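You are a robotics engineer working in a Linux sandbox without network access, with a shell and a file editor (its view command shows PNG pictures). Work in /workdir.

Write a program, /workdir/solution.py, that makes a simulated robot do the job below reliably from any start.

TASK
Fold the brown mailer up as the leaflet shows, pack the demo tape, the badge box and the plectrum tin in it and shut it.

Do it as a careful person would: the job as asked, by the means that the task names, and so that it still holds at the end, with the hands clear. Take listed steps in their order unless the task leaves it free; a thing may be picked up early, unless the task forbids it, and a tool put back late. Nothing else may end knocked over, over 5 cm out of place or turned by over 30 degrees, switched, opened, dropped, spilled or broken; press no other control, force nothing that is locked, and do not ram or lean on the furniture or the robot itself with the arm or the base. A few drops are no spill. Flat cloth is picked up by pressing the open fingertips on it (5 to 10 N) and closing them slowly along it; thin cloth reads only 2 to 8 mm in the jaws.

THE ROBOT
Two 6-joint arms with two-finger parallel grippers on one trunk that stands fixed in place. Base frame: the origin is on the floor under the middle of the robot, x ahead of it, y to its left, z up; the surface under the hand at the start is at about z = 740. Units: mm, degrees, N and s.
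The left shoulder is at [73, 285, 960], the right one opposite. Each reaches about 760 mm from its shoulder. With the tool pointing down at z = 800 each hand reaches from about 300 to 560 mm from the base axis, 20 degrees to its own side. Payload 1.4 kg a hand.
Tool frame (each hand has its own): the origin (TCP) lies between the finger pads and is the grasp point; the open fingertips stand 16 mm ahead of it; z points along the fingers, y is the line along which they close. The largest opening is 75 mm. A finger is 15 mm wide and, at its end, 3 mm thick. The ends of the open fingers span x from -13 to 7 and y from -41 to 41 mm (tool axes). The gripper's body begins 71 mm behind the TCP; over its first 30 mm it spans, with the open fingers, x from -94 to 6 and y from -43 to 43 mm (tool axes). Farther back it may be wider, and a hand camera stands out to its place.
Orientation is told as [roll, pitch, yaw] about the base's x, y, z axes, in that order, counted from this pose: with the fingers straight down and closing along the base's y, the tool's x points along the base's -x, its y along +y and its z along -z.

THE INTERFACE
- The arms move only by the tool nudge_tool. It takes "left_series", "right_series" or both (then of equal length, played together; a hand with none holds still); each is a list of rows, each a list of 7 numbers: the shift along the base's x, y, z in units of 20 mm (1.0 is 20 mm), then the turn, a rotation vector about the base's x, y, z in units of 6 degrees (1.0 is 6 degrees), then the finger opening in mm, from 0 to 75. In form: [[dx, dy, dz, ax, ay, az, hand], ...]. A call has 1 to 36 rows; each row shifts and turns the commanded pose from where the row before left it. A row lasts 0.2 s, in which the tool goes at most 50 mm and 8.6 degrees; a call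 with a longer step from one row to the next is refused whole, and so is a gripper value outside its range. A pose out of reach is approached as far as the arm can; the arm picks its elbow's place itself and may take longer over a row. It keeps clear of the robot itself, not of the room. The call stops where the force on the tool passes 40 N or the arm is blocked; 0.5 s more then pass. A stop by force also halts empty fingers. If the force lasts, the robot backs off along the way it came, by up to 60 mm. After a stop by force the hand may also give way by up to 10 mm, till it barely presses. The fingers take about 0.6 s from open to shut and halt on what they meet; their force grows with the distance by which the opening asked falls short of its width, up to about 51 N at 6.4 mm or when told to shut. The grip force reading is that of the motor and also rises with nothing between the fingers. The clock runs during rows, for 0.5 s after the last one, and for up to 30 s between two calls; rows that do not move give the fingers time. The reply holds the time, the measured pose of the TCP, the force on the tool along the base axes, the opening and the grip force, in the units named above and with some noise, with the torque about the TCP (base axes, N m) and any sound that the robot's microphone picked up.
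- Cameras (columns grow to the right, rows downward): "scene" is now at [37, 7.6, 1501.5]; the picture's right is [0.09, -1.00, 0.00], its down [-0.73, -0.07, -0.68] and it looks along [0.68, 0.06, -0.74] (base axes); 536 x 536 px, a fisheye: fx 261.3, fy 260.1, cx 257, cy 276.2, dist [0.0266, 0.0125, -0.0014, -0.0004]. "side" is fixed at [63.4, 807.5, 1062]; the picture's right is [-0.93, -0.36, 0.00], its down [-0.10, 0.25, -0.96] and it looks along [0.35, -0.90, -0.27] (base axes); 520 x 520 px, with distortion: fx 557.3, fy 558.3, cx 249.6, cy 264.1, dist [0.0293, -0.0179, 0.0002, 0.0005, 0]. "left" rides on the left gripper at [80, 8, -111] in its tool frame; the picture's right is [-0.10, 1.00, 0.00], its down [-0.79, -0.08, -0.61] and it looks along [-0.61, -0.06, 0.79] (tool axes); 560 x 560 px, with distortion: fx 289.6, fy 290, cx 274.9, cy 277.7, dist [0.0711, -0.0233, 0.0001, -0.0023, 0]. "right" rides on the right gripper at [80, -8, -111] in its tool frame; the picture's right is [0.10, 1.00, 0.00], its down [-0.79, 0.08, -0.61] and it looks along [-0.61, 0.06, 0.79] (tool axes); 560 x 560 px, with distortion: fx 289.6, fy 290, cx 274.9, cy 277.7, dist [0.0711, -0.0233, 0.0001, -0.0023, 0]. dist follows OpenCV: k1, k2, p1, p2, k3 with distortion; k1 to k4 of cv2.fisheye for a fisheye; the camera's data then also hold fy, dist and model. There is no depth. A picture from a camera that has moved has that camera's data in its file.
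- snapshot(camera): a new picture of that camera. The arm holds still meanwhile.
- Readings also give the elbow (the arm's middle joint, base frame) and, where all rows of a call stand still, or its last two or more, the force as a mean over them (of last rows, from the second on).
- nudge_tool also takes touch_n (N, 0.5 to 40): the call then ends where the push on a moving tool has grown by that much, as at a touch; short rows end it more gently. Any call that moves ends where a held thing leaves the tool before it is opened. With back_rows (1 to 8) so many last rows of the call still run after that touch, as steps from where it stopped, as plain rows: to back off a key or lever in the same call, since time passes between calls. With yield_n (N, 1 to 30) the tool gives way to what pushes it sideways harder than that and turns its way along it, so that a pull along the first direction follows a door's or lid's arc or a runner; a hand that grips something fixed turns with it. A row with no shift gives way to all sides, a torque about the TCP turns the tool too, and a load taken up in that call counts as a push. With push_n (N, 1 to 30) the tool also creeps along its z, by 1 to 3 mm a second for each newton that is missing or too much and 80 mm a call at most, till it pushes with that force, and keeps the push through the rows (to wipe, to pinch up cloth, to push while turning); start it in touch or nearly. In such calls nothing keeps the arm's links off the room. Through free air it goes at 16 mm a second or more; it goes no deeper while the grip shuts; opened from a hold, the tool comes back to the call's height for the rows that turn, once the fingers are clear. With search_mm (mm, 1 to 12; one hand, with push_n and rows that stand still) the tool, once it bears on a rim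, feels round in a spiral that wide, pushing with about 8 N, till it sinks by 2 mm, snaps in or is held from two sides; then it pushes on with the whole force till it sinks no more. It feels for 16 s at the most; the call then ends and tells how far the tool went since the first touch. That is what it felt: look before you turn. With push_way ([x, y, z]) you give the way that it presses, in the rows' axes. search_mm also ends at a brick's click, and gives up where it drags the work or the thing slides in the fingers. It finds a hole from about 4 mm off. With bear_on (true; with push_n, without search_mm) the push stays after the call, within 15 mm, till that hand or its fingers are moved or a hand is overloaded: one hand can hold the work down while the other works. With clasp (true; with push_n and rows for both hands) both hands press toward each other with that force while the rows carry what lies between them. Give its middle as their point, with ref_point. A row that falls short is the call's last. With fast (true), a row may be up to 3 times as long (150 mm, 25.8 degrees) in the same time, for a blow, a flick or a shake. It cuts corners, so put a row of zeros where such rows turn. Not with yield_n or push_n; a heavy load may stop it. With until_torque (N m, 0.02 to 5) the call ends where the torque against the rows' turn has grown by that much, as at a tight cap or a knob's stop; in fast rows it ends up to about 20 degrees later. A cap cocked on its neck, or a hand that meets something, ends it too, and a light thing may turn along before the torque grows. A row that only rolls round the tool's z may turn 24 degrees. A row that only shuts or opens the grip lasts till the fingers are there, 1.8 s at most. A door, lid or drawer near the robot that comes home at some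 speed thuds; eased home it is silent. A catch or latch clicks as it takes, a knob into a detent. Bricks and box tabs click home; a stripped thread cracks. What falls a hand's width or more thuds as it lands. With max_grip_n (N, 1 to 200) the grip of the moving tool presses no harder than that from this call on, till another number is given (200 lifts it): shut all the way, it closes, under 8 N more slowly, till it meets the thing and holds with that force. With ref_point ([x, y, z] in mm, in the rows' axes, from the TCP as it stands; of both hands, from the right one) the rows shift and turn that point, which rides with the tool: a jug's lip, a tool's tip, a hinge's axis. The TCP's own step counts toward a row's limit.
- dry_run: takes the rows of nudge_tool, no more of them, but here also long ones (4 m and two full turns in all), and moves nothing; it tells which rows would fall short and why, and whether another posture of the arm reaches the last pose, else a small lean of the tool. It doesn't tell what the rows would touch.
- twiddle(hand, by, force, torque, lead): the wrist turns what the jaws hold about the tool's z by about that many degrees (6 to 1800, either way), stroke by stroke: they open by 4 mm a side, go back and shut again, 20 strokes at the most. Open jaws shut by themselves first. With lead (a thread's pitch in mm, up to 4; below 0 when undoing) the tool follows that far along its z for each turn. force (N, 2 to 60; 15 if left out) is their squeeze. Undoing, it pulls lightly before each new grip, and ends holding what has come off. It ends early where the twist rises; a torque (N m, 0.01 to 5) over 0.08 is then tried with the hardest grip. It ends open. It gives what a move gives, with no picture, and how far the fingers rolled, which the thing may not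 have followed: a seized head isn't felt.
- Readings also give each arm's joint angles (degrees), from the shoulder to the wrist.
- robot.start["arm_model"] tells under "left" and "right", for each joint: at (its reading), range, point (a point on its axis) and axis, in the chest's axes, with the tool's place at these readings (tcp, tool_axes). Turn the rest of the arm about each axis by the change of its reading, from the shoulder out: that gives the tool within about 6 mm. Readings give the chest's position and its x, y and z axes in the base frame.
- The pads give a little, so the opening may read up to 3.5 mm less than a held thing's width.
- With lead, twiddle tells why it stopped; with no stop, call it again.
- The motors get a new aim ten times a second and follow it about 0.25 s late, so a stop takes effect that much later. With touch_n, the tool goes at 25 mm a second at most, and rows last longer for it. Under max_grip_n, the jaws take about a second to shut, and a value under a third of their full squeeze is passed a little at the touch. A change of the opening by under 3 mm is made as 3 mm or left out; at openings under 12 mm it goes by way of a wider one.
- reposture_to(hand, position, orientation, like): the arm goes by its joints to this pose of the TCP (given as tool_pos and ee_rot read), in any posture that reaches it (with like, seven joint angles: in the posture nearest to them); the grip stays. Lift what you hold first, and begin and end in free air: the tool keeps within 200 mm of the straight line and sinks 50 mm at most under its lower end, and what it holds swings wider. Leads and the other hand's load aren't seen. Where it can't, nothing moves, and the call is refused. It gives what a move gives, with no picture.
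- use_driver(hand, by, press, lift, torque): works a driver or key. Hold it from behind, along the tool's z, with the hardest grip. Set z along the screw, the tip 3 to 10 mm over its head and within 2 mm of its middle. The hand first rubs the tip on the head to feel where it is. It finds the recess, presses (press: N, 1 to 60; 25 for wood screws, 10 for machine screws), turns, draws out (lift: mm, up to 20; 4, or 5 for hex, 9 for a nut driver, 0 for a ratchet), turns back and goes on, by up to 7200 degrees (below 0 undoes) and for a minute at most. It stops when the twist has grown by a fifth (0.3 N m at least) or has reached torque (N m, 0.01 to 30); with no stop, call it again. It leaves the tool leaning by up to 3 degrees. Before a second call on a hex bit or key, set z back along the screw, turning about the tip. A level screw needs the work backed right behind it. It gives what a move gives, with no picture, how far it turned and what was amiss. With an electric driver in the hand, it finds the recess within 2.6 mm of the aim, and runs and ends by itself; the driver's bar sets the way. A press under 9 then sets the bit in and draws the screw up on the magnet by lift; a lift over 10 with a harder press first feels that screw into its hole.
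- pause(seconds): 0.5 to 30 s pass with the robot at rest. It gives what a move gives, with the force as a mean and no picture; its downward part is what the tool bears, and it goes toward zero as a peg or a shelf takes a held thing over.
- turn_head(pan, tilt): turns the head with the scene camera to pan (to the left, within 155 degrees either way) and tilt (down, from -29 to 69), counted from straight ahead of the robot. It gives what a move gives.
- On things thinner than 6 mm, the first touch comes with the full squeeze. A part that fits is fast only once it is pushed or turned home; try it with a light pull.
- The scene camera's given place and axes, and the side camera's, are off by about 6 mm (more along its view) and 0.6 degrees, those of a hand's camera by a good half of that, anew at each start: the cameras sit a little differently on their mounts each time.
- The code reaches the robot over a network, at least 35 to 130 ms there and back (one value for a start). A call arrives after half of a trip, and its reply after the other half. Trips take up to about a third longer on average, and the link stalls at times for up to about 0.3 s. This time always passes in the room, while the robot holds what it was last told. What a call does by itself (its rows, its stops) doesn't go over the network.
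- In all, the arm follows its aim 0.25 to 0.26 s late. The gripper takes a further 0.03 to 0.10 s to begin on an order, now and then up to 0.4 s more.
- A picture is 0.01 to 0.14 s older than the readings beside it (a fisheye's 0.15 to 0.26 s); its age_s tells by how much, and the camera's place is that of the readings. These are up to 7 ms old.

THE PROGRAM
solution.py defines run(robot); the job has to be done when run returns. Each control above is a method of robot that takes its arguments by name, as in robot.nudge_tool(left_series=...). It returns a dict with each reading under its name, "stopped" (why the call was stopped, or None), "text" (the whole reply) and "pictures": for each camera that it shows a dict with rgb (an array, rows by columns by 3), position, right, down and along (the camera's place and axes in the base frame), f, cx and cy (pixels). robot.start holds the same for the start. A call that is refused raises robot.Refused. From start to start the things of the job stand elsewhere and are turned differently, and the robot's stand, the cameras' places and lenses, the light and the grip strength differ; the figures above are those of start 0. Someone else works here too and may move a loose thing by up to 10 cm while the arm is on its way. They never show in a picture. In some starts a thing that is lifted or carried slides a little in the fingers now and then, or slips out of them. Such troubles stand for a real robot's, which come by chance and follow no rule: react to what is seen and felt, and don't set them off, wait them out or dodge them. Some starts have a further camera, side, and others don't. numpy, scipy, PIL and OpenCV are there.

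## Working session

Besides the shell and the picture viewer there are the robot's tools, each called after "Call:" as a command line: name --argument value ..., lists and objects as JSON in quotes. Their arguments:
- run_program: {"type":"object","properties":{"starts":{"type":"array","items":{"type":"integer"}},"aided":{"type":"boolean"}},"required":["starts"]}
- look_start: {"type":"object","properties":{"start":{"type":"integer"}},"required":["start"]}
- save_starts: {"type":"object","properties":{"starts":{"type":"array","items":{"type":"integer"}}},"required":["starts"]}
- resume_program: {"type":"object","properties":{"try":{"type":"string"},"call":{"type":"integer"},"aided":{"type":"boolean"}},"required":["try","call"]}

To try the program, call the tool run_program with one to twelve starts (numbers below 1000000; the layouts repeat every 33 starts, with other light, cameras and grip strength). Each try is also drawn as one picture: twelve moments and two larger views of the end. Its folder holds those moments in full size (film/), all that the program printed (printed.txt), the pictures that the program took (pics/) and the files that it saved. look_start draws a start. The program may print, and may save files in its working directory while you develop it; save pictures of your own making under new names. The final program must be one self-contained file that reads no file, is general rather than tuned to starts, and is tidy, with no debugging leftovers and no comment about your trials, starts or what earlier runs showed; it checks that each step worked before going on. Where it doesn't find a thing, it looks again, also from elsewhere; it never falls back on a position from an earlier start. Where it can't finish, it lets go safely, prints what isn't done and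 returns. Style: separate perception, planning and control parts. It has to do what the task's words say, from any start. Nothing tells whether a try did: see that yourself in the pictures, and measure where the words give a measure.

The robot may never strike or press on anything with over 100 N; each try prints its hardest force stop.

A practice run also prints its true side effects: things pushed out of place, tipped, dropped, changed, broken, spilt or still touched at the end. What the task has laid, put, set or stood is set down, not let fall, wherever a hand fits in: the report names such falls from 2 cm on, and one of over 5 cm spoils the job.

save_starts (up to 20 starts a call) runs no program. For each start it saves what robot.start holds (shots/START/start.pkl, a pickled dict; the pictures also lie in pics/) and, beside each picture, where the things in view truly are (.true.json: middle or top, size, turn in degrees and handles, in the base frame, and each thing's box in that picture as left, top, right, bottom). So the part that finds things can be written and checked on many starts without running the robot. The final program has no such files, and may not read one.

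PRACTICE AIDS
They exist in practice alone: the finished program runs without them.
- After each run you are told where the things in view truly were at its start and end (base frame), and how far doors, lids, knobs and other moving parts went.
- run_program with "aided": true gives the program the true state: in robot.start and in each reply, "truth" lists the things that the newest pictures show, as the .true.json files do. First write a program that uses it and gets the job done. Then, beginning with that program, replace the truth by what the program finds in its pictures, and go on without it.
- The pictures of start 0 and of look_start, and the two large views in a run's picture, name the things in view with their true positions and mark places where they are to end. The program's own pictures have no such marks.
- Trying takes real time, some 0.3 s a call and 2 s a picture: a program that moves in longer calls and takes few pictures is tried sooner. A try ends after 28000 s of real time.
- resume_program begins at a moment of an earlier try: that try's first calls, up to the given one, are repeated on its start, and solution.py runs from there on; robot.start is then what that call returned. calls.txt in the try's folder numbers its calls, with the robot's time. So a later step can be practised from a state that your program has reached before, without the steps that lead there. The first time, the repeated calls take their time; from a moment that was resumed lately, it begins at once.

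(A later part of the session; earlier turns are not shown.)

```bash
cd /workdir && wc -l src/*.py && cat mk.sh && ls tools tmp | head -80 && cat tmp/t.py
```

```text
   299 src/a_geometry.py
   517 src/b_see.py
   762 src/c_plan.py
   205 src/d_control.py
   533 src/e_job.py
  2316 total
# usage: sh mk.sh [FIX=True STOP=None RESUME=None ...]   |   sh mk.sh final
cd /workdir; cat src/[a-e]_*.py > solution.py
if [ "$1" != final ]; then cat dev/hook.py >> solution.py; printf 'FIX=True\nSTOP=None\nRESUME=None\n' >> solution.py; for a in "$@"; do echo "$a" >> solution.py; done; fi
python3 -m py_compile solution.py; wc -l solution.py
tmp:
a.py
b_see.bak
c1.py
c2.py
c3.py
c4.py
c5.py
c_plan_corners.py
cal.pkl
e.py
e1.py
e2.py
e3.py
e4.py
e_job_corners.py
f10.txt
f12.txt
f13.txt
f14.txt
g.py
i1.py
i2.py
i3.py
l1.py
lg.py
log.txt
m.png
m1.png
m2.png
m3.png
p1.py
p2.py
p3.py
p4.py
p5.py
p6.py
p7.py
p8.py
t.py
t1.py
t10.py
t2.py
t3.py
t4.py
t5.py
t6.py
t7.py
t8.py
t9.py
wingfine.py
x.py

tools:
chk.py
common.py
fake.py
items.py
items2.py
kin0.py
lib.py
marg.py
mc.py
mont.py
ortho.py
rolls.py
sub.py
summ.py
exec(open("/workdir/tools/mc.py").read().rsplit("if __name__",1)[0])
for w in searching('right')[:2]: print(posture('right',w),leeway('right',w),w.p+w.R@EYE,w.R@GAZE,[round(sight_of(Item(BADGE,vec(169,-y,TABLE),27),w)) for y in range(50,560,50)])
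room=Room([Mailer(325,-2,-42)],[],arm_balls('left',posture('left',stowed('left')),75)); swept=mailer_points(Mailer(*flat_station(1)))
for name in (BADGE,TAPE):
  s=SIDE[BERTHS[name].hand]
  for x in (155,170,190,220):
    out=[]
    for y in (190,300,420):
        for yaw in (0,27,45,70,100) if name==BADGE else (-110,-80,-50):
            it=Item(name,vec(x,s*y,TABLE),yaw); p=plan_parking(it,parking_spots(it,[],swept),room); q=p or plan_parking(it,stopovers(it,[]),room)
            out.append(f'{p.lean}' if p else f's{q.lean}' if q else 'X')
        out.append('|')
    print(name,x,*out)
```

```bash
cd /workdir && cat src/c_plan.py
```

```text
# ======================================================================================
# Planning: free moves, and the strokes that push, fold and carry
# ======================================================================================


@dataclass
class Way:
    """A pose for the fingertips, and how to get there.

    With pad (1 or -1) the pose is that of the finger on this side of the tool's y. On the way the hand comes to
    exert the torque and the force, the latter at the point `at` if that is given. step is in mm a row.
    """
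    p: np.ndarray
    R: np.ndarray
    opening: float = None
    force: np.ndarray = field(default_factory=ZERO.copy)
    torque: np.ndarray = field(default_factory=ZERO.copy)
    at: np.ndarray = None
    pad: float = 0
    step: float = 30
    rows: int = None

    def but(self, shift=ZERO, **changes):
        return replace(self, p=self.p + shift, **changes)

    def back(self, distance, **changes):
        return self.but(-distance * self.R[:, 2], **changes)

    def raised(self, height):
        return self.but(max(height - self.p[2], 0) * UP)

    def centred(self):
        """The same pose, told by the middle between the fingertips."""
        return self.but(-self.pad * self.opening / 2 * self.R[:, 1], pad=0) if self.pad else self


def pad_toward(R, way):
    """Which finger of a tool stands toward this way."""
    return np.sign(R[:, 1] @ way)


def leaning(angle, toward, upright=UP):
    c, n = cos_sin(angle)
    return c * upright + n * toward


def at_ease(hand, p, tilt):
    """The pose at p with the fingers down, tilted away from the shoulder."""
    return Way(vec(*p), rot_z(heading(p - shoulder(hand))) @ rot_y(-tilt) @ TOOL_DOWN)


def leeway(hand, *ways):
    """How freely an arm takes these poses: degrees to a joint's limit, or mm from the hand to the robot's stand.

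    Beyond the arm's reach it is less by the mm that are missing.
    """
    def one(p, R):
        q = ARM_ERRORS[hand].readings_for(p, R, 0)
        joints = min((q - JOINT_RANGE[:, 0]).min(), (JOINT_RANGE[:, 1] - q).min())
        if joints < 1.5:
            joints -= np.linalg.norm(ARM_ERRORS[hand].true_pose(q, 0)[0] - p)
        x, _, z, radius = hand_balls(*forward(hand, q), 75).T
        return min(joints, (np.maximum(x - STAND_FRONT, z - STAND_TOP) - radius).min())
    return min(one(way.centred().p - way.R @ TIP, way.R) for way in ways)


def sight_of(item, way):
    """How well the hand's camera, in this pose, sees a thing: mm past the stand's edge, or degrees inside the frame."""
    eye, nearest = way.p + way.R @ EYE, item.at(ITEM_POINTS)[:, 0].min()
    past = np.interp(STAND_TOP + 23, (TABLE, eye[2]), (nearest, eye[0])) - STAND_FRONT - 16
    return min(past, 36 - math.degrees(math.acos(min(unit(item.foot - eye) @ way.R @ GAZE, 1))))


def in_sight(item, look):
    """A pose for looking at a thing, moved ahead where the robot's stand would hide it."""
    return max((look.but(vec(ahead, 0, 0)) for ahead in (0, 20, 40, 60)), key=lambda way: min(sight_of(item, way), 8))


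def stowed(hand):
    """Out of the head camera's view of the table."""
    return at_ease(hand, vec(330, 400 * SIDE[hand], 1100), 30)


def watching(hand):
    """With the hand's camera on the middle of the table."""
    return Way(vec(358, 240 * SIDE[hand], 978), tool_axes(vec(-0.1, 0.78 * SIDE[hand], 0.62), vec(-1, 0, 0)))


def peering(box):
    """With the right hand's camera looking down into the box."""
    return Way(box.at('base', 40, -30, 190), tool_axes(box.way('base', 0.25, 0, 1), box.way('base', 0.3, -1)))


def searching(hand):
    """Poses from which a hand's camera sees the strip that the stand hides, and then its half of the table."""
    strip = [Way(vec(255, y * SIDE[hand], 855), rot_y(28) @ TOOL_DOWN) for y in (170, 400)]
    spots = [at_ease(hand, vec(x, y * SIDE[hand], 960), tilt) for x, y, tilt in ((400, 480, 5), (440, 180, 10))]
    return strip + [spot.but(R=spot.R @ rot_z(roll)) for spot in spots for roll in (0, 80, -80)]


def calibration_views(hand, centre, count, seed):
    """Varied poses, well above the table, in which the hand's camera looks at a spot; near ones follow each other."""
    random, views = np.random.default_rng(seed), []
    while len(views) < count:
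        p = random.uniform((300, -60, 850), (520, 260, 900)) * (1, SIDE[hand], 1)
        lean, camera = (rot_z(angle)[:, 0] for angle in random.uniform(0, 360, 2))
        R = tool_axes(leaning(random.uniform(0, 65), lean), camera)
        eye, sight = p + R @ EYE, R @ GAZE
        if sight[2] > -0.6 or eye[2] < 880 or eye[0] < 200 or (p + R @ (-95, 0, -64))[2] < 840:
            continue
        view, spot = Way(p, R, 75), eye + sight * (TABLE - eye[2]) / sight[2]
        if np.linalg.norm(spot - centre) < 110 and leeway(hand, view) > 12:
            views.append(view)
    ordered = [stowed(hand)]
    while views:
        distances = [abs(posture(hand, view) - posture(hand, ordered[-1])).max() for view in views]
        ordered.append(views.pop(np.argmin(distances)))
    return ordered[1:]


def posture(hand, way):
    return inverse(hand, way.p - way.R @ TIP, way.R)


def glide(hand, start, end, straight):
    """Poses a row apart, in which the joints turn evenly; with straight the fingertips keep to a line."""
    first, last = posture(hand, start), posture(hand, end)
    count = 1 + int(max(np.linalg.norm(end.p - start.p) / 40, np.linalg.norm(last - first) / 8))
    ways = []
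    for share in np.arange(1, count) / count:
        p, R = forward(hand, first + share * (last - first))
        ways.append(Way(start.p + share * (end.p - start.p) if straight else p + R @ TIP, R, rows=1))
    return ways + [Way(end.p, end.R, rows=1)]


PANEL_POINTS = {name: np.vstack([np.argwhere(raster[::9, ::9])[:, ::-1] * 9 - Rim.RASTER, PANELS[name][3]])
                for name, raster in RIM.rasters.items()}
ITEM_POINTS = np.mgrid[-0.5:0.5:9j, -0.5:0.5:5j, 0.3:1:4j].reshape(3, -1).T
LEAFLET = 675


def mailer_points(mailer):
    frames = {name: mailer.frame(name) for name in PANELS}
    return np.vstack([p + PANEL_POINTS[name] @ R[:, :2].T for name, (R, p) in frames.items()])


class Room:
    """What an arm keeps clear of: the table, the leaflet at its back, the work and the balls of the other arm."""

    def __init__(self, mailers, items, balls):
        points = [*map(mailer_points, mailers), *(item.at(ITEM_POINTS) for item in items)]
        self.work, self.balls = cKDTree(np.vstack([ZERO, *points])), balls

    def clearance(self, hand, way, opening):
        balls = arm_balls(hand, posture(hand, way), opening)
        centres = balls[:, :3]
        gaps = (self.work.query(centres)[0], centres[:, 2] - TABLE,
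                np.maximum(LEAFLET - centres[:, 0], centres[:, 2] - 1000),
                (cdist(centres, self.balls[:, :3]) - self.balls[:, 3]).min(1))
        return (np.min(gaps, 0) - balls[:, 3]).min()

    def risk(self, hand, path, opening):
        """Zero for a path that keeps its distance, or at least gains it as it leaves its ends."""
        gaps = np.array([self.clearance(hand, way, opening) for way in path])
        leeways = np.array([leeway(hand, way) for way in path])
        rows = np.arange(len(path))
        wanted = np.minimum(np.minimum(gaps[0] + 4 * rows, gaps[-1] + 4 * rows[::-1]), 20) - 2
        cramped = np.maximum(min(leeways[0], leeways[-1], 4) - leeways, 0)
        return (np.maximum(wanted - gaps, 0) ** 2).sum() + 100 * cramped.sum()

    def route(self, hand, start, end):
        """Ways that lead through free air from one pose to another."""
        opening = start.opening if end.opening is None else end.opening
        end = end.but(opening=opening).centred()
        aside = at_ease(hand, vec(340, 330 * SIDE[hand], 980), 15)
        detours = [[], *([start.raised(height), end.raised(height)] for height in (860, 930, 1000, 1060)), [aside],
                   [start.raised(930), aside, end.raised(930)], [start.back(60), aside, end.back(60)]]
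        best, least = None, np.inf
        for detour, straight in itertools.product(detours, (True, False)):
            knots = [start, *detour, end]
            path = [way for a, b in zip(knots, knots[1:]) for way in glide(hand, a, b, straight)]
            risk = self.risk(hand, [start, *path], max(start.opening, opening))
            if risk < least:
                best, least = path, risk
            if least == 0:
                break
        best[len(best) // 3].opening = opening
        return best + best[-1:]


def pressing(spot, force):
    """Come down on a spot with shut fingers and hold it down."""
    return [spot.but(100 * UP, opening=0), spot.but(10 * UP), spot.but(step=4), spot.but(force=-force * UP, rows=5)]


def flat_station(side):
    """Where the blank lies while its long walls are folded: its front toward the hand at that side."""
    return 370, -105 * side, -90 + 87 * side


def box_station(x):
    """Where the box stands from then on: its front toward the robot."""
    return x, 0, -90


def offset_from(mailer, station):
    """Distance and turn by which the mailer is off a station."""
    return np.linalg.norm(mailer.pos[:2] - station[:2]), abs(wrap(mailer.yaw - station[2]))


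def slid(blank, station, share):
    """The flat blank on its way to a station: it gets there before it has turned all the way."""
    return blank.placed(*blank.toward(station, min(1.6 * share, 1)).pos[:2], blank.toward(station, share).yaw)


class Shove:
    """Two fingertips bear on the flat blank and slide it toward a station."""
    SPOTS = [(0, -88), (0, 180), (0, 262), *((s * x, y) for s in BOX_SIDES for x, y in ((60, -88), (125, 0), (200, 0)))]

    def __init__(self, blank, station, table_edge):
        self.blank, self.station, self.nearest = blank, station, max(table_edge, 240)
        choices = itertools.product(itertools.permutations(self.SPOTS, 2), (1, 0.7, 0.45, 0.25))
        spots, share = max(choices, key=lambda choice: self.rating(*choice))
        distance, turn = offset_from(slid(blank, station, share), (*blank.pos[:2], blank.yaw))
        shares = np.linspace(0, share, 3 + int(max(distance / 10, turn / 4)))
        tracks = {hand: [self.finger(hand, spot, s) for s in shares] for hand, spot in zip(SIDE, spots)}
        self.approach = {hand: pressing(track[0], 8) for hand, track in tracks.items()}
        self.stages = []
        for stage in np.array_split(np.arange(1, len(shares)), 1 + len(shares) // 7):
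            ways = {hand: [track[k].but(force=5 * unit(track[k].p - track[k - 1].p + 1e-6) - 8 * UP, rows=1)
                           for k in stage] for hand, track in tracks.items()}
            self.stages.append((ways, slid(blank, station, shares[stage[-1]])))

    @staticmethod
    def catch_up(ways, lags):
        """Further ways for those fingers that friction has held back a little."""
        return {hand: [ways[hand][-1].but(lag, rows=5)] for hand, lag in lags.items() if 14 < np.linalg.norm(lag) < 35}

    @staticmethod
    def leave(here):
        return [here.but(force=-8 * UP, rows=2), here.but(15 * UP, step=8), here.but(90 * UP)]

    def finger(self, hand, spot, share):
        p = slid(self.blank, self.station, share).at('base', *spot, CARD / 2)
        return at_ease(hand, p, np.interp(np.linalg.norm((p - shoulder(hand))[:2]), (400, 600), (4, 35)))

    def rating(self, spots, share):
        worst = 20
        for s in (0, share / 2, share):
            a, b = (self.finger(hand, spot, s) for hand, spot in zip(SIDE, spots))
            worst = min(worst, leeway('left', a, a.but(100 * UP)), leeway('right', b, b.but(100 * UP)),
                        (min(a.p[0], b.p[0]) - self.nearest) / 2, (a.p[1] - b.p[1] - 150) / 4)
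        return worst + 30 * share + math.dist(*spots) / 40 if worst > 6 else worst - 100


class FrontFold:
    """A pad catches the front wall's cut edge and lifts it; the shut fingers then get under it and fold it over."""
    HEIGHT = 73

    def __init__(self, blank, side, force=19):
        self.blank, self.x = blank, -30 * side
        self.outward, self.camera = blank.way('base', 0, -1), blank.way('base', -side, 0)
        self.hinge = blank.at('base', self.x, -56.5, -CARD / 2)
        holder = tool_axes(leaning(40, blank.way('base', -0.25 * side, 1)), vec(-1, 0, 0))
        self.hold = pressing(Way(blank.at('base', -self.x, 8, CARD / 2), holder), 22)
        edge, under = self.edge, self.under
        self.approach = [edge(0, 14, height=80, opening=75)]
        self.catch = [edge(0, 14, height=14, step=20), edge(0, 12, height=-1.5, step=5),
                      edge(0, 0, 3, -1.5, height=-1.5, step=6), edge(0, 0, 7, -2, height=-1, rows=2)]
        self.lift = [edge(8.25 * k, 0, 7, min(1.8 * k, 4.5), rows=1) for k in (1, 2, 3, 4)]
        self.lower = [edge(20, 0, 4.9, 2.2, rows=1), edge(8, 0, 2.3, rows=1), edge(8, 16, rows=2)]
        self.start_over = [edge(33, 16, rows=2)]
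        self.fold = [[edge(27, 22), under(24, 100, 50, opening=0, rows=6), under(5, 88, 55, step=15),
                      under(7, 62, 55, step=8)],
                     [under(*key, rows=2) for key in ((20, 58, 55, 1), (35, 55, 55, 2.5), (50, 55, 50, 3.5),
                                                      (70, 55, 45, 4), (90, 55, 40, 4))],
                     [under(angle, 55, 38, 4, rows=2) for angle in (110, 130, 145)],
                     [under(152, 55, 38, 12, rows=3), under(157, 55, 38, force, rows=3)]]
        self.leave = [under(angle, 55, 38, push, rows=2) for angle, push in ((140, 4), (115, 1), (90, 0), (70, 0))]
        self.leave.append(under(70, 100, 38))

    def tool(self, lean):
        return tool_axes(leaning(lean, self.outward), self.camera)

    def edge(self, angle, gap, push=0.0, lift=0.0, height=0.0, **how):
        radial, R = leaning(90 - angle, self.outward), self.tool(10)
        return Way(self.hinge + (self.HEIGHT + gap) * radial + height * UP, R, pad=pad_toward(R, self.outward),
                   force=lift * leaning(-angle, self.outward) - push * radial, **how)

    def under(self, angle, radius, lean, force=0.0, **how):
        wall = self.blank.bent({'front': angle})
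        return Way(wall.at('front', self.x, -56.5 - radius, -4), self.tool(lean),
                   force=force * wall.way('front', 0, 0, 1), **how)

    def edge_caught(self, pad):
        """Whether the pad, which now is at this place, has stayed on the edge."""
        return np.linalg.norm(pad - self.hinge) > self.HEIGHT - 13


class BackFold:
    """One hand tips the blank by its front wall so that the other gets a finger under the lid and takes hold of it.

    That hand then folds the back wall over while the first one holds the base down.
    """

    def __init__(self, mailer, side):
        self.mailer, self.side = mailer, side
        self.hold = pressing(Way(mailer.at('base', 0, -20, CARD / 2), tool_axes(
            leaning(10, mailer.way('base', -1.15 * side, -1)), mailer.way('base', -side, 0))), 22)
< truncated lines 312-475 >
...0, 0, 1), **how)

    def roll(self, dip, radius, outward=0, gap=0):
        """One finger on the inner wall as it dips into the box, the other behind the outer wall."""
        c, n = cos_sin(dip)
        x = 84.5 - radius * c - CARD / 2 * n
        return Way(self.mailer.at('base', x * self.side, 22, 76 - radius * n + CARD / 2 * c),
                   side_tool(self.mailer, self.side, outward, 45), 92 + gap - x, -3 * c * UP, pad=self.pad, rows=3)

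    def dipped(self, pad):
        """Whether the finger on the inner wall, which now is at this place, has got into the box."""
        return self.mailer.local(pad)[2] < 58

    def astride(self, height, opening, force=0, rows=3):
        x = 91.8 - max(opening, 9) / 2
        return Way(self.mailer.at('base', x * self.side, 22, height), side_tool(self.mailer, self.side, 0, 45), opening,
                   -force * UP, at=self.mailer.at('base', 87 * self.side, -40, 75), rows=rows)


class WallHold:
    """A hand takes a finished side wall from the front, draws the box to its station and holds it down."""
    STATION = box_station(425)

    def __init__(self, box, side, as_stop):
        """With as_stop the hand stands where the lid, or the lid's wing on this side, comes up against it."""
        self.result, lean = box.placed(*self.STATION), 24 if as_stop and box.angles['wing', side] < 60 else 52
        first, last = (Way(m.at('base', 87.3 * side, -12, 56), side_tool(m, side, 0, lean)) for m in (box, self.result))
        away = 45 * (UP + self.result.way('base', 0, -1))
        self.approach = [first.but(away, opening=45), first.but(step=15)]
        self.take = [first.but(opening=0, rows=3)]
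        self.hold = [last.but(step=12), last.but(force=-14 * UP, at=self.result.at('base', 72 * side, 0, 48), rows=5)]
        self.leave = [last.but(rows=3), last.but(opening=45, rows=3), last.but(away)]


def lid_tool(box, side, lid):
    """Orientation that comes at the lid from one side, in its plane."""
    c, n = cos_sin(68)
    shape = box.bent({'lid': lid})
    return tool_axes(shape.way('lid', side * n, c), shape.way('lid', side * c, -n))


class LidLift:
    """The shut fingers get behind the lid, which lies back, and push it over till it stays nearly upright."""

    def __init__(self, box, side, top):
        R = rot_z(-6 * side) @ lid_tool(box, side, 0)

        def behind(angle, force):
            shape = box.bent({'lid': angle})
            return Way(shape.at('lid', 98 * side, 192, -5), R, force=force * shape.way('lid', 0, 0, 1), rows=2)

        self.approach = [Way(box.at('base', 180 * side, 140, 130), R, 0), Way(box.at('base', 170 * side, 140, 100), R),
                         Way(box.at('base', 98 * side, 140, 100), R)]
        self.push = [behind(-45, 0.5), behind(-30, 1.5), behind(-15, 1.8), behind(2, 1.8), behind(top, 2)]
        self.leave = [behind(top - 12, 1), behind(top - 27, 0)]
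        self.leave.append(self.leave[-1].but(box.way('base', 80 * side, 0), rows=None))


class WingFold:
    """One finger swings a wing of the lid forward; the other comes behind the lid, and they squeeze the wing over.

    The lid gives way till it leans on the other hand, at about the angle STOP.
    """
    STOP = 11

    def __init__(self, box, side):
        lid = box.angles['lid']
        R = lid_tool(box, side, max(lid + 5, -3))
        pad = pad_toward(R, box.way('lid', 0, 0, 1))

        def at(x, z, opening=62, wing=0, force=0.0, give=0, rows=None):
            shape = box.bent({('wing', side): wing, 'lid': lid + give * (self.STOP - lid)})
            return Way(shape.at('lid', x * side, 186, z), R, opening, force * shape.way(('wing', side), 0, 0, 1),
                       pad=pad, rows=rows)

        if box.angles['wing', side] < 35:
            self.approach = [at(172, -15), at(126, -12)]
            swing = [at(126, 0, 62, 0, 0.5, 0, 2), at(122, 20, 62, 25, 1.5, 1, 4), at(111, 35, 62, 50, 2.5, 1, 3),
                     at(95, 40, 62, 70, 3, 0.7, 2), at(79, 39, 62, 88, 3.5, 0.3, 2)]
        else:
            self.approach = [at(172, 34), at(130, 34)]
            swing = [at(79, 36, 62, 88, 1, rows=5)]
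        self.fold = [swing, [at(60, 31, 42, 120, 4, rows=4)], [at(52, 17, 21, 150, 3, rows=4)],
                     [at(52, 7, 10, 165, 1.5, rows=3)]]
        self.leave = [at(60, 31, 42, 120, 1, rows=4), at(80, 40, rows=3), at(110, 40), at(172, 40)]


class FlapFold:
    """A hand takes the tuck flap by its faces and bends it forward."""

    def __init__(self, box, side):
        self.box, self.side = box, side
        grip = self.held(0, 18)
        around = Way(self.held(box.angles['lid'], box.angles['flap']).p, grip.R)
        self.approach = [around.back(55, opening=70), around.but(step=15)]
        self.take = [grip.but(opening=0, rows=5)]
        self.fold = [[self.bend(*key)] for key in ((-8, 50), (-20, 80), (-30, 100), (-40, 116))]
        self.ease = [self.held(-30, 90), self.held(-20, 68)]

    def held(self, lid, flap):
        c, n = cos_sin(31)
        shape = self.box.bent({'lid': lid, 'flap': flap})
        return Way(*shape.pinch('flap', (30 * self.side, 268), (self.side * n, c), (self.side, 0)))

    def bend(self, lid, flap):
        """The grip at these angles, with the load that both creases take there."""
        shape = self.box.bent({'lid': lid, 'flap': flap})
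        flap_moment = 0.0035 * min(flap, 20 + 0.344 * flap)
        lid_moment = 0.0037 * max(lid - self.box.angles['lid'], 0.344 * lid - 20)
        return self.held(lid, flap).but(force=(lid_moment - flap_moment) / 0.11 * shape.way('lid', 0, 0, 1),
                                        torque=flap_moment * shape.way('base', 1, 0),
                                        at=shape.at('lid', 20 * self.side, 239))


class Closing:
    """The open fingers straddle the lid's edge: one curls the flap in behind the front wall, one presses the lid down.

    The other hand bears on the far side wall's top meanwhile, with the notch between its fingertips.
    """

    def __init__(self, box, side):
        self.box, self.side = box, side
        notch = Way(box.at('base', -89 * side, -15, 69), side_tool(box, -side, 55, 45))
        self.hold = [notch.back(60, opening=16), notch.back(14), notch.but(2 * UP, step=5),
                     notch.but(force=-18 * UP, rows=3)]
        self.unhold = [notch.but(rows=2), notch.back(60), notch.back(60).but(box.way('base', -90 * side, 0, 60))]
        self.pad = pad_toward(self.tool(0), box.way('base', 0, -1))
        lid, flap = box.angles['lid'], box.angles['flap']
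        on_flap, on_lid = self.on_flap, self.on_lid
        tilt = max(range(14, 45, 5), key=lambda t: min(leeway(HAND_AT[side], on_flap(lid, flap, t, gap=30)), 15))
        self.approach = [on_flap(lid, flap, tilt, gap=30), on_flap(lid, flap, tilt, 0.5, step=8)]
        keys = ((min(lid + 9, 5), flap + 8, tilt - 2), (20, flap + 10, 3), (32, flap + 8, -5), (41, flap + 8))
        self.swing = [[on_flap(*key, down=1.5, step=12)] for key in keys if key[0] > lid]
        self.tuck = [[on_flap(*key[:2], down=2.2, inward=key[2], rows=3)]
                     for key in ((41, 85, 0.8), (42, 100, 1.7), (45, 114, 2.5), (53, 115, 2.5), (60, 115, 2.5))]
        self.tuck += [[on_lid(68, 17, 51, 3)], [on_lid(76, 5, 54, 3.5)]]
        self.spread = [on_lid(78, 2, 75, 3.5)]
        self.press = [[on_lid(90, 2, 75, 5)], [on_lid(90, 2, 75, 8)]]
        self.leave = [on_lid(90, 2, 75, 0), on_lid(90, 2, 75, 0).but(70 * UP, rows=7)]

    def tool(self, frontward):
        own_side = self.box.way('base', self.side, 0)
        return tool_axes(leaning(28, own_side, leaning(frontward, self.box.way('base', 0, -1))), own_side)

    def contacts(self, lid, flap, gap=0):
        shape, x = self.box.bent({'lid': lid, 'flap': flap}), -12 * self.side
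        return shape.at('flap', x, 285, -CARD / 2 - gap), shape.at('lid', x, 193, -CARD / 2)

    def on_flap(self, lid, flap, frontward=None, down=0.0, inward=0.0, gap=0, **how):
        """The front finger on the flap. Without frontward the other one lies on the lid."""
        front, rear = self.contacts(lid, flap, gap)
        opening = 75
        if frontward is None:
            frontward, opening = lid - 90 + flap / 2, min(np.linalg.norm(front - rear), 75)
        return Way(front, self.tool(frontward), opening, self.box.way('base', 0, inward, -down), pad=self.pad, **how)

    def on_lid(self, lid, frontward, opening, down):
        return Way(self.contacts(lid, 0)[1], self.tool(frontward), opening, -down * UP, pad=-self.pad, rows=3)


@dataclass
class Berth:
    """A thing's place in the box, and the grip in which a hand takes it there."""
    hand: str
    spot: tuple
    yaw: float
    lean: float
    opening: float

    def item(self, name, box):
        return Item(name, box.at('base', *self.spot, CARD / 2), box.yaw + self.yaw)


BERTHS = {BADGE: Berth('right', (29, -16), 90, 15, 58), TIN: Berth('right', (-30, -15), 90, 15, 50),
          TAPE: Berth('left', (0, 31), 0, 18, 27)}


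def grip_on(item, turn, lean):
    """Fingertip pose on a thing, with the camera and the wrist's lean toward its heading plus turn."""
    toward = rot_z(item.yaw + turn)[:, 0]
    height = item.size[2] - (22 if item.name == TAPE else 12) + max(abs(lean) - 20, 0) / 8
    return Way(item.foot + height * UP, tool_axes(leaning(lean, toward), toward))


class Carry:
    """A thing is looked at, taken, carried low and level, and set down."""

    def __init__(self, hand, item, goal, turn, lean):
        self.hand, self.item, self.goal, self.turn, self.lean = hand, item, goal, turn, lean
        self.grip, self.place = grip_on(item, turn, lean), grip_on(goal, turn, lean)
        self.width = item.size[0 if turn % 180 else 1]
        along, across, _ = rot_z(item.yaw).T * (item.name == TAPE)
        facing = self.grip.but(-25 * across, R=rotation(30 * along) @ self.grip.R, opening=75)
        self.looks = [in_sight(item, facing.back(distance)) for distance in (85, 46)]
        self.take = [self.grip.but(30 * UP, step=15), self.grip.but(step=8)]
        self.height, self.pace = (16, 14) if item.name == TAPE else (32, 22)
        self.lift = [self.grip.but(self.height * UP, step=10)]
        self.track = self.level_track(self.place)
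        self.lower = [self.place.but(12 * UP, step=15), self.place.but(step=5), self.place.but(force=-UP, rows=2)]
        self.leave = [self.place.but(opening=75, rows=4), self.place.but(80 * UP, step=20)]

    def level_track(self, end):
        turn = wrap(self.goal.yaw - self.item.yaw)
        return [Way(self.grip.p + share * (end.p - self.grip.p) + self.height * UP, rot_z(share * turn) @ self.grip.R,
                    step=self.pace) for share in (1 / 3, 2 / 3, 1)]

    def way_back(self, here):
        """From a place on the way to where the thing stood."""
        path = [*self.lift, *self.track]
        nearest = min(range(len(path)), key=lambda k: np.linalg.norm(path[k].p - here.p))
        return [here.raised(path[nearest].p[2]), *path[nearest::-1], self.grip.but(step=6)]

    def from_place(self, item):
        """The same carry, of the thing as it has been seen from close by."""
        return Carry(self.hand, item, self.goal, self.turn, self.lean)

    def leeway(self):
        sight = min(sight_of(self.item, look) for look in self.looks)
        return min(leeway(self.hand, *self.looks, *self.take, *self.track[:3]), sight)


class Packing(Carry):
    """A carry that ends in the box. It comes in over the side wall, in front of the lid's wings."""

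    def __init__(self, item, box):
        berth, self.box = BERTHS[item.name], box
        super().__init__(berth.hand, item, berth.item(item.name, box), 180, berth.lean)
        lane = self.place.but(box.way('base', 0, -20 - berth.spot[1]))
        beside = lane.but(box.way('base', -225 * SIDE[berth.hand] - berth.spot[0], 0))
        self.track = [*self.level_track(beside), beside.but(105 * UP, step=20), lane.but(105 * UP, step=20),
                      self.place.but(92 * UP, step=15)]
        self.leave = [self.place.but(opening=berth.opening, rows=4), self.place.but(110 * UP, step=15)]
        self.exit = [lane.but(130 * UP), beside.but(140 * UP)]

    def from_place(self, item):
        return Packing(item, self.box)


def plan_packing(item, box):
    """The easier way of packing a thing from where it stands, or None. The tape's label stays toward the robot."""
    flips = (0,) if item.name == TAPE else (0, 180)
    plan = max((Packing(replace(item, yaw=item.yaw + flip), box) for flip in flips), key=Carry.leeway)
    return plan if plan.leeway() > 5 else None


def out_of_the_way(item, swept):
    """Whether a thing stands clear of the points that the mailer sweeps, and of where the hands work on it."""
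    gap = cKDTree(swept[:, :2]).query(item.at(ITEM_POINTS)[:, :2])[0].min()
    return gap > 45 and abs(item.foot[1]) > 450


def parking_spots(item, others, swept):
    """Places at the table's end from which a thing can be packed later, the nearest first."""
    side, box = SIDE[BERTHS[item.name].hand], Mailer(*WallHold.STATION)
    yaws = (-45, -65, -25) if item.name == TAPE else (0, -30)
    spots = [Item(item.name, vec(x, y * side, TABLE), yaw) for x in range(355, 540, 36) for y in (470, 535)
             for yaw in yaws]
    spots = [spot for spot in vacant(spots, others) if out_of_the_way(spot, swept) and plan_packing(spot, box)]
    return sorted(spots, key=lambda spot: np.linalg.norm(spot.foot - item.foot))


def stopovers(item, others):
    """Places within easier reach, for a thing that no single carry brings to a parking spot."""
    toward = unit(vec(400, 440 * SIDE[BERTHS[item.name].hand], TABLE) - item.foot)
    return vacant([Item(item.name, item.foot + distance * rot_z(swerve) @ toward, item.yaw)
                   for distance in (110, 60) for swerve in (0, 40, -40)], others)


def vacant(spots, others):
    return [spot for spot in spots if all(np.linalg.norm(spot.foot - other.foot) > 92 for other in others)]


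def plan_parking(item, spots, room):
    """The easiest carry of a thing to one of the spots, or None."""
    hand, best, best_rating = BERTHS[item.name].hand, None, -np.inf
    turns, flips = ((0, 180), (0,)) if item.name == TAPE else ((0, 90, 180, 270), (0, 180))
    for turn, lean in itertools.product(turns, (0, 15, -15, 30, -28, 45)):
        grip = grip_on(item, turn, lean)
        if leeway(hand, grip) < 3:
            continue
        crowded = max(4 - room.clearance(hand, grip.but(10 * UP), 75), 0)
        for (rank, spot), flip in itertools.product(enumerate(spots[:6]), flips):
            plan = Carry(hand, item, replace(spot, yaw=spot.yaw + flip), turn, lean)
            free = min(plan.leeway(), leeway(hand, plan.leave[-1]) + 5)
            rating = min(free, 20) - abs(lean) / 10 - 4 * (turn % 180 > 0) - rank / 2 - 2 * crowded
            if free > 3 and rating > best_rating:
                best, best_rating = plan, rating
    return best
```

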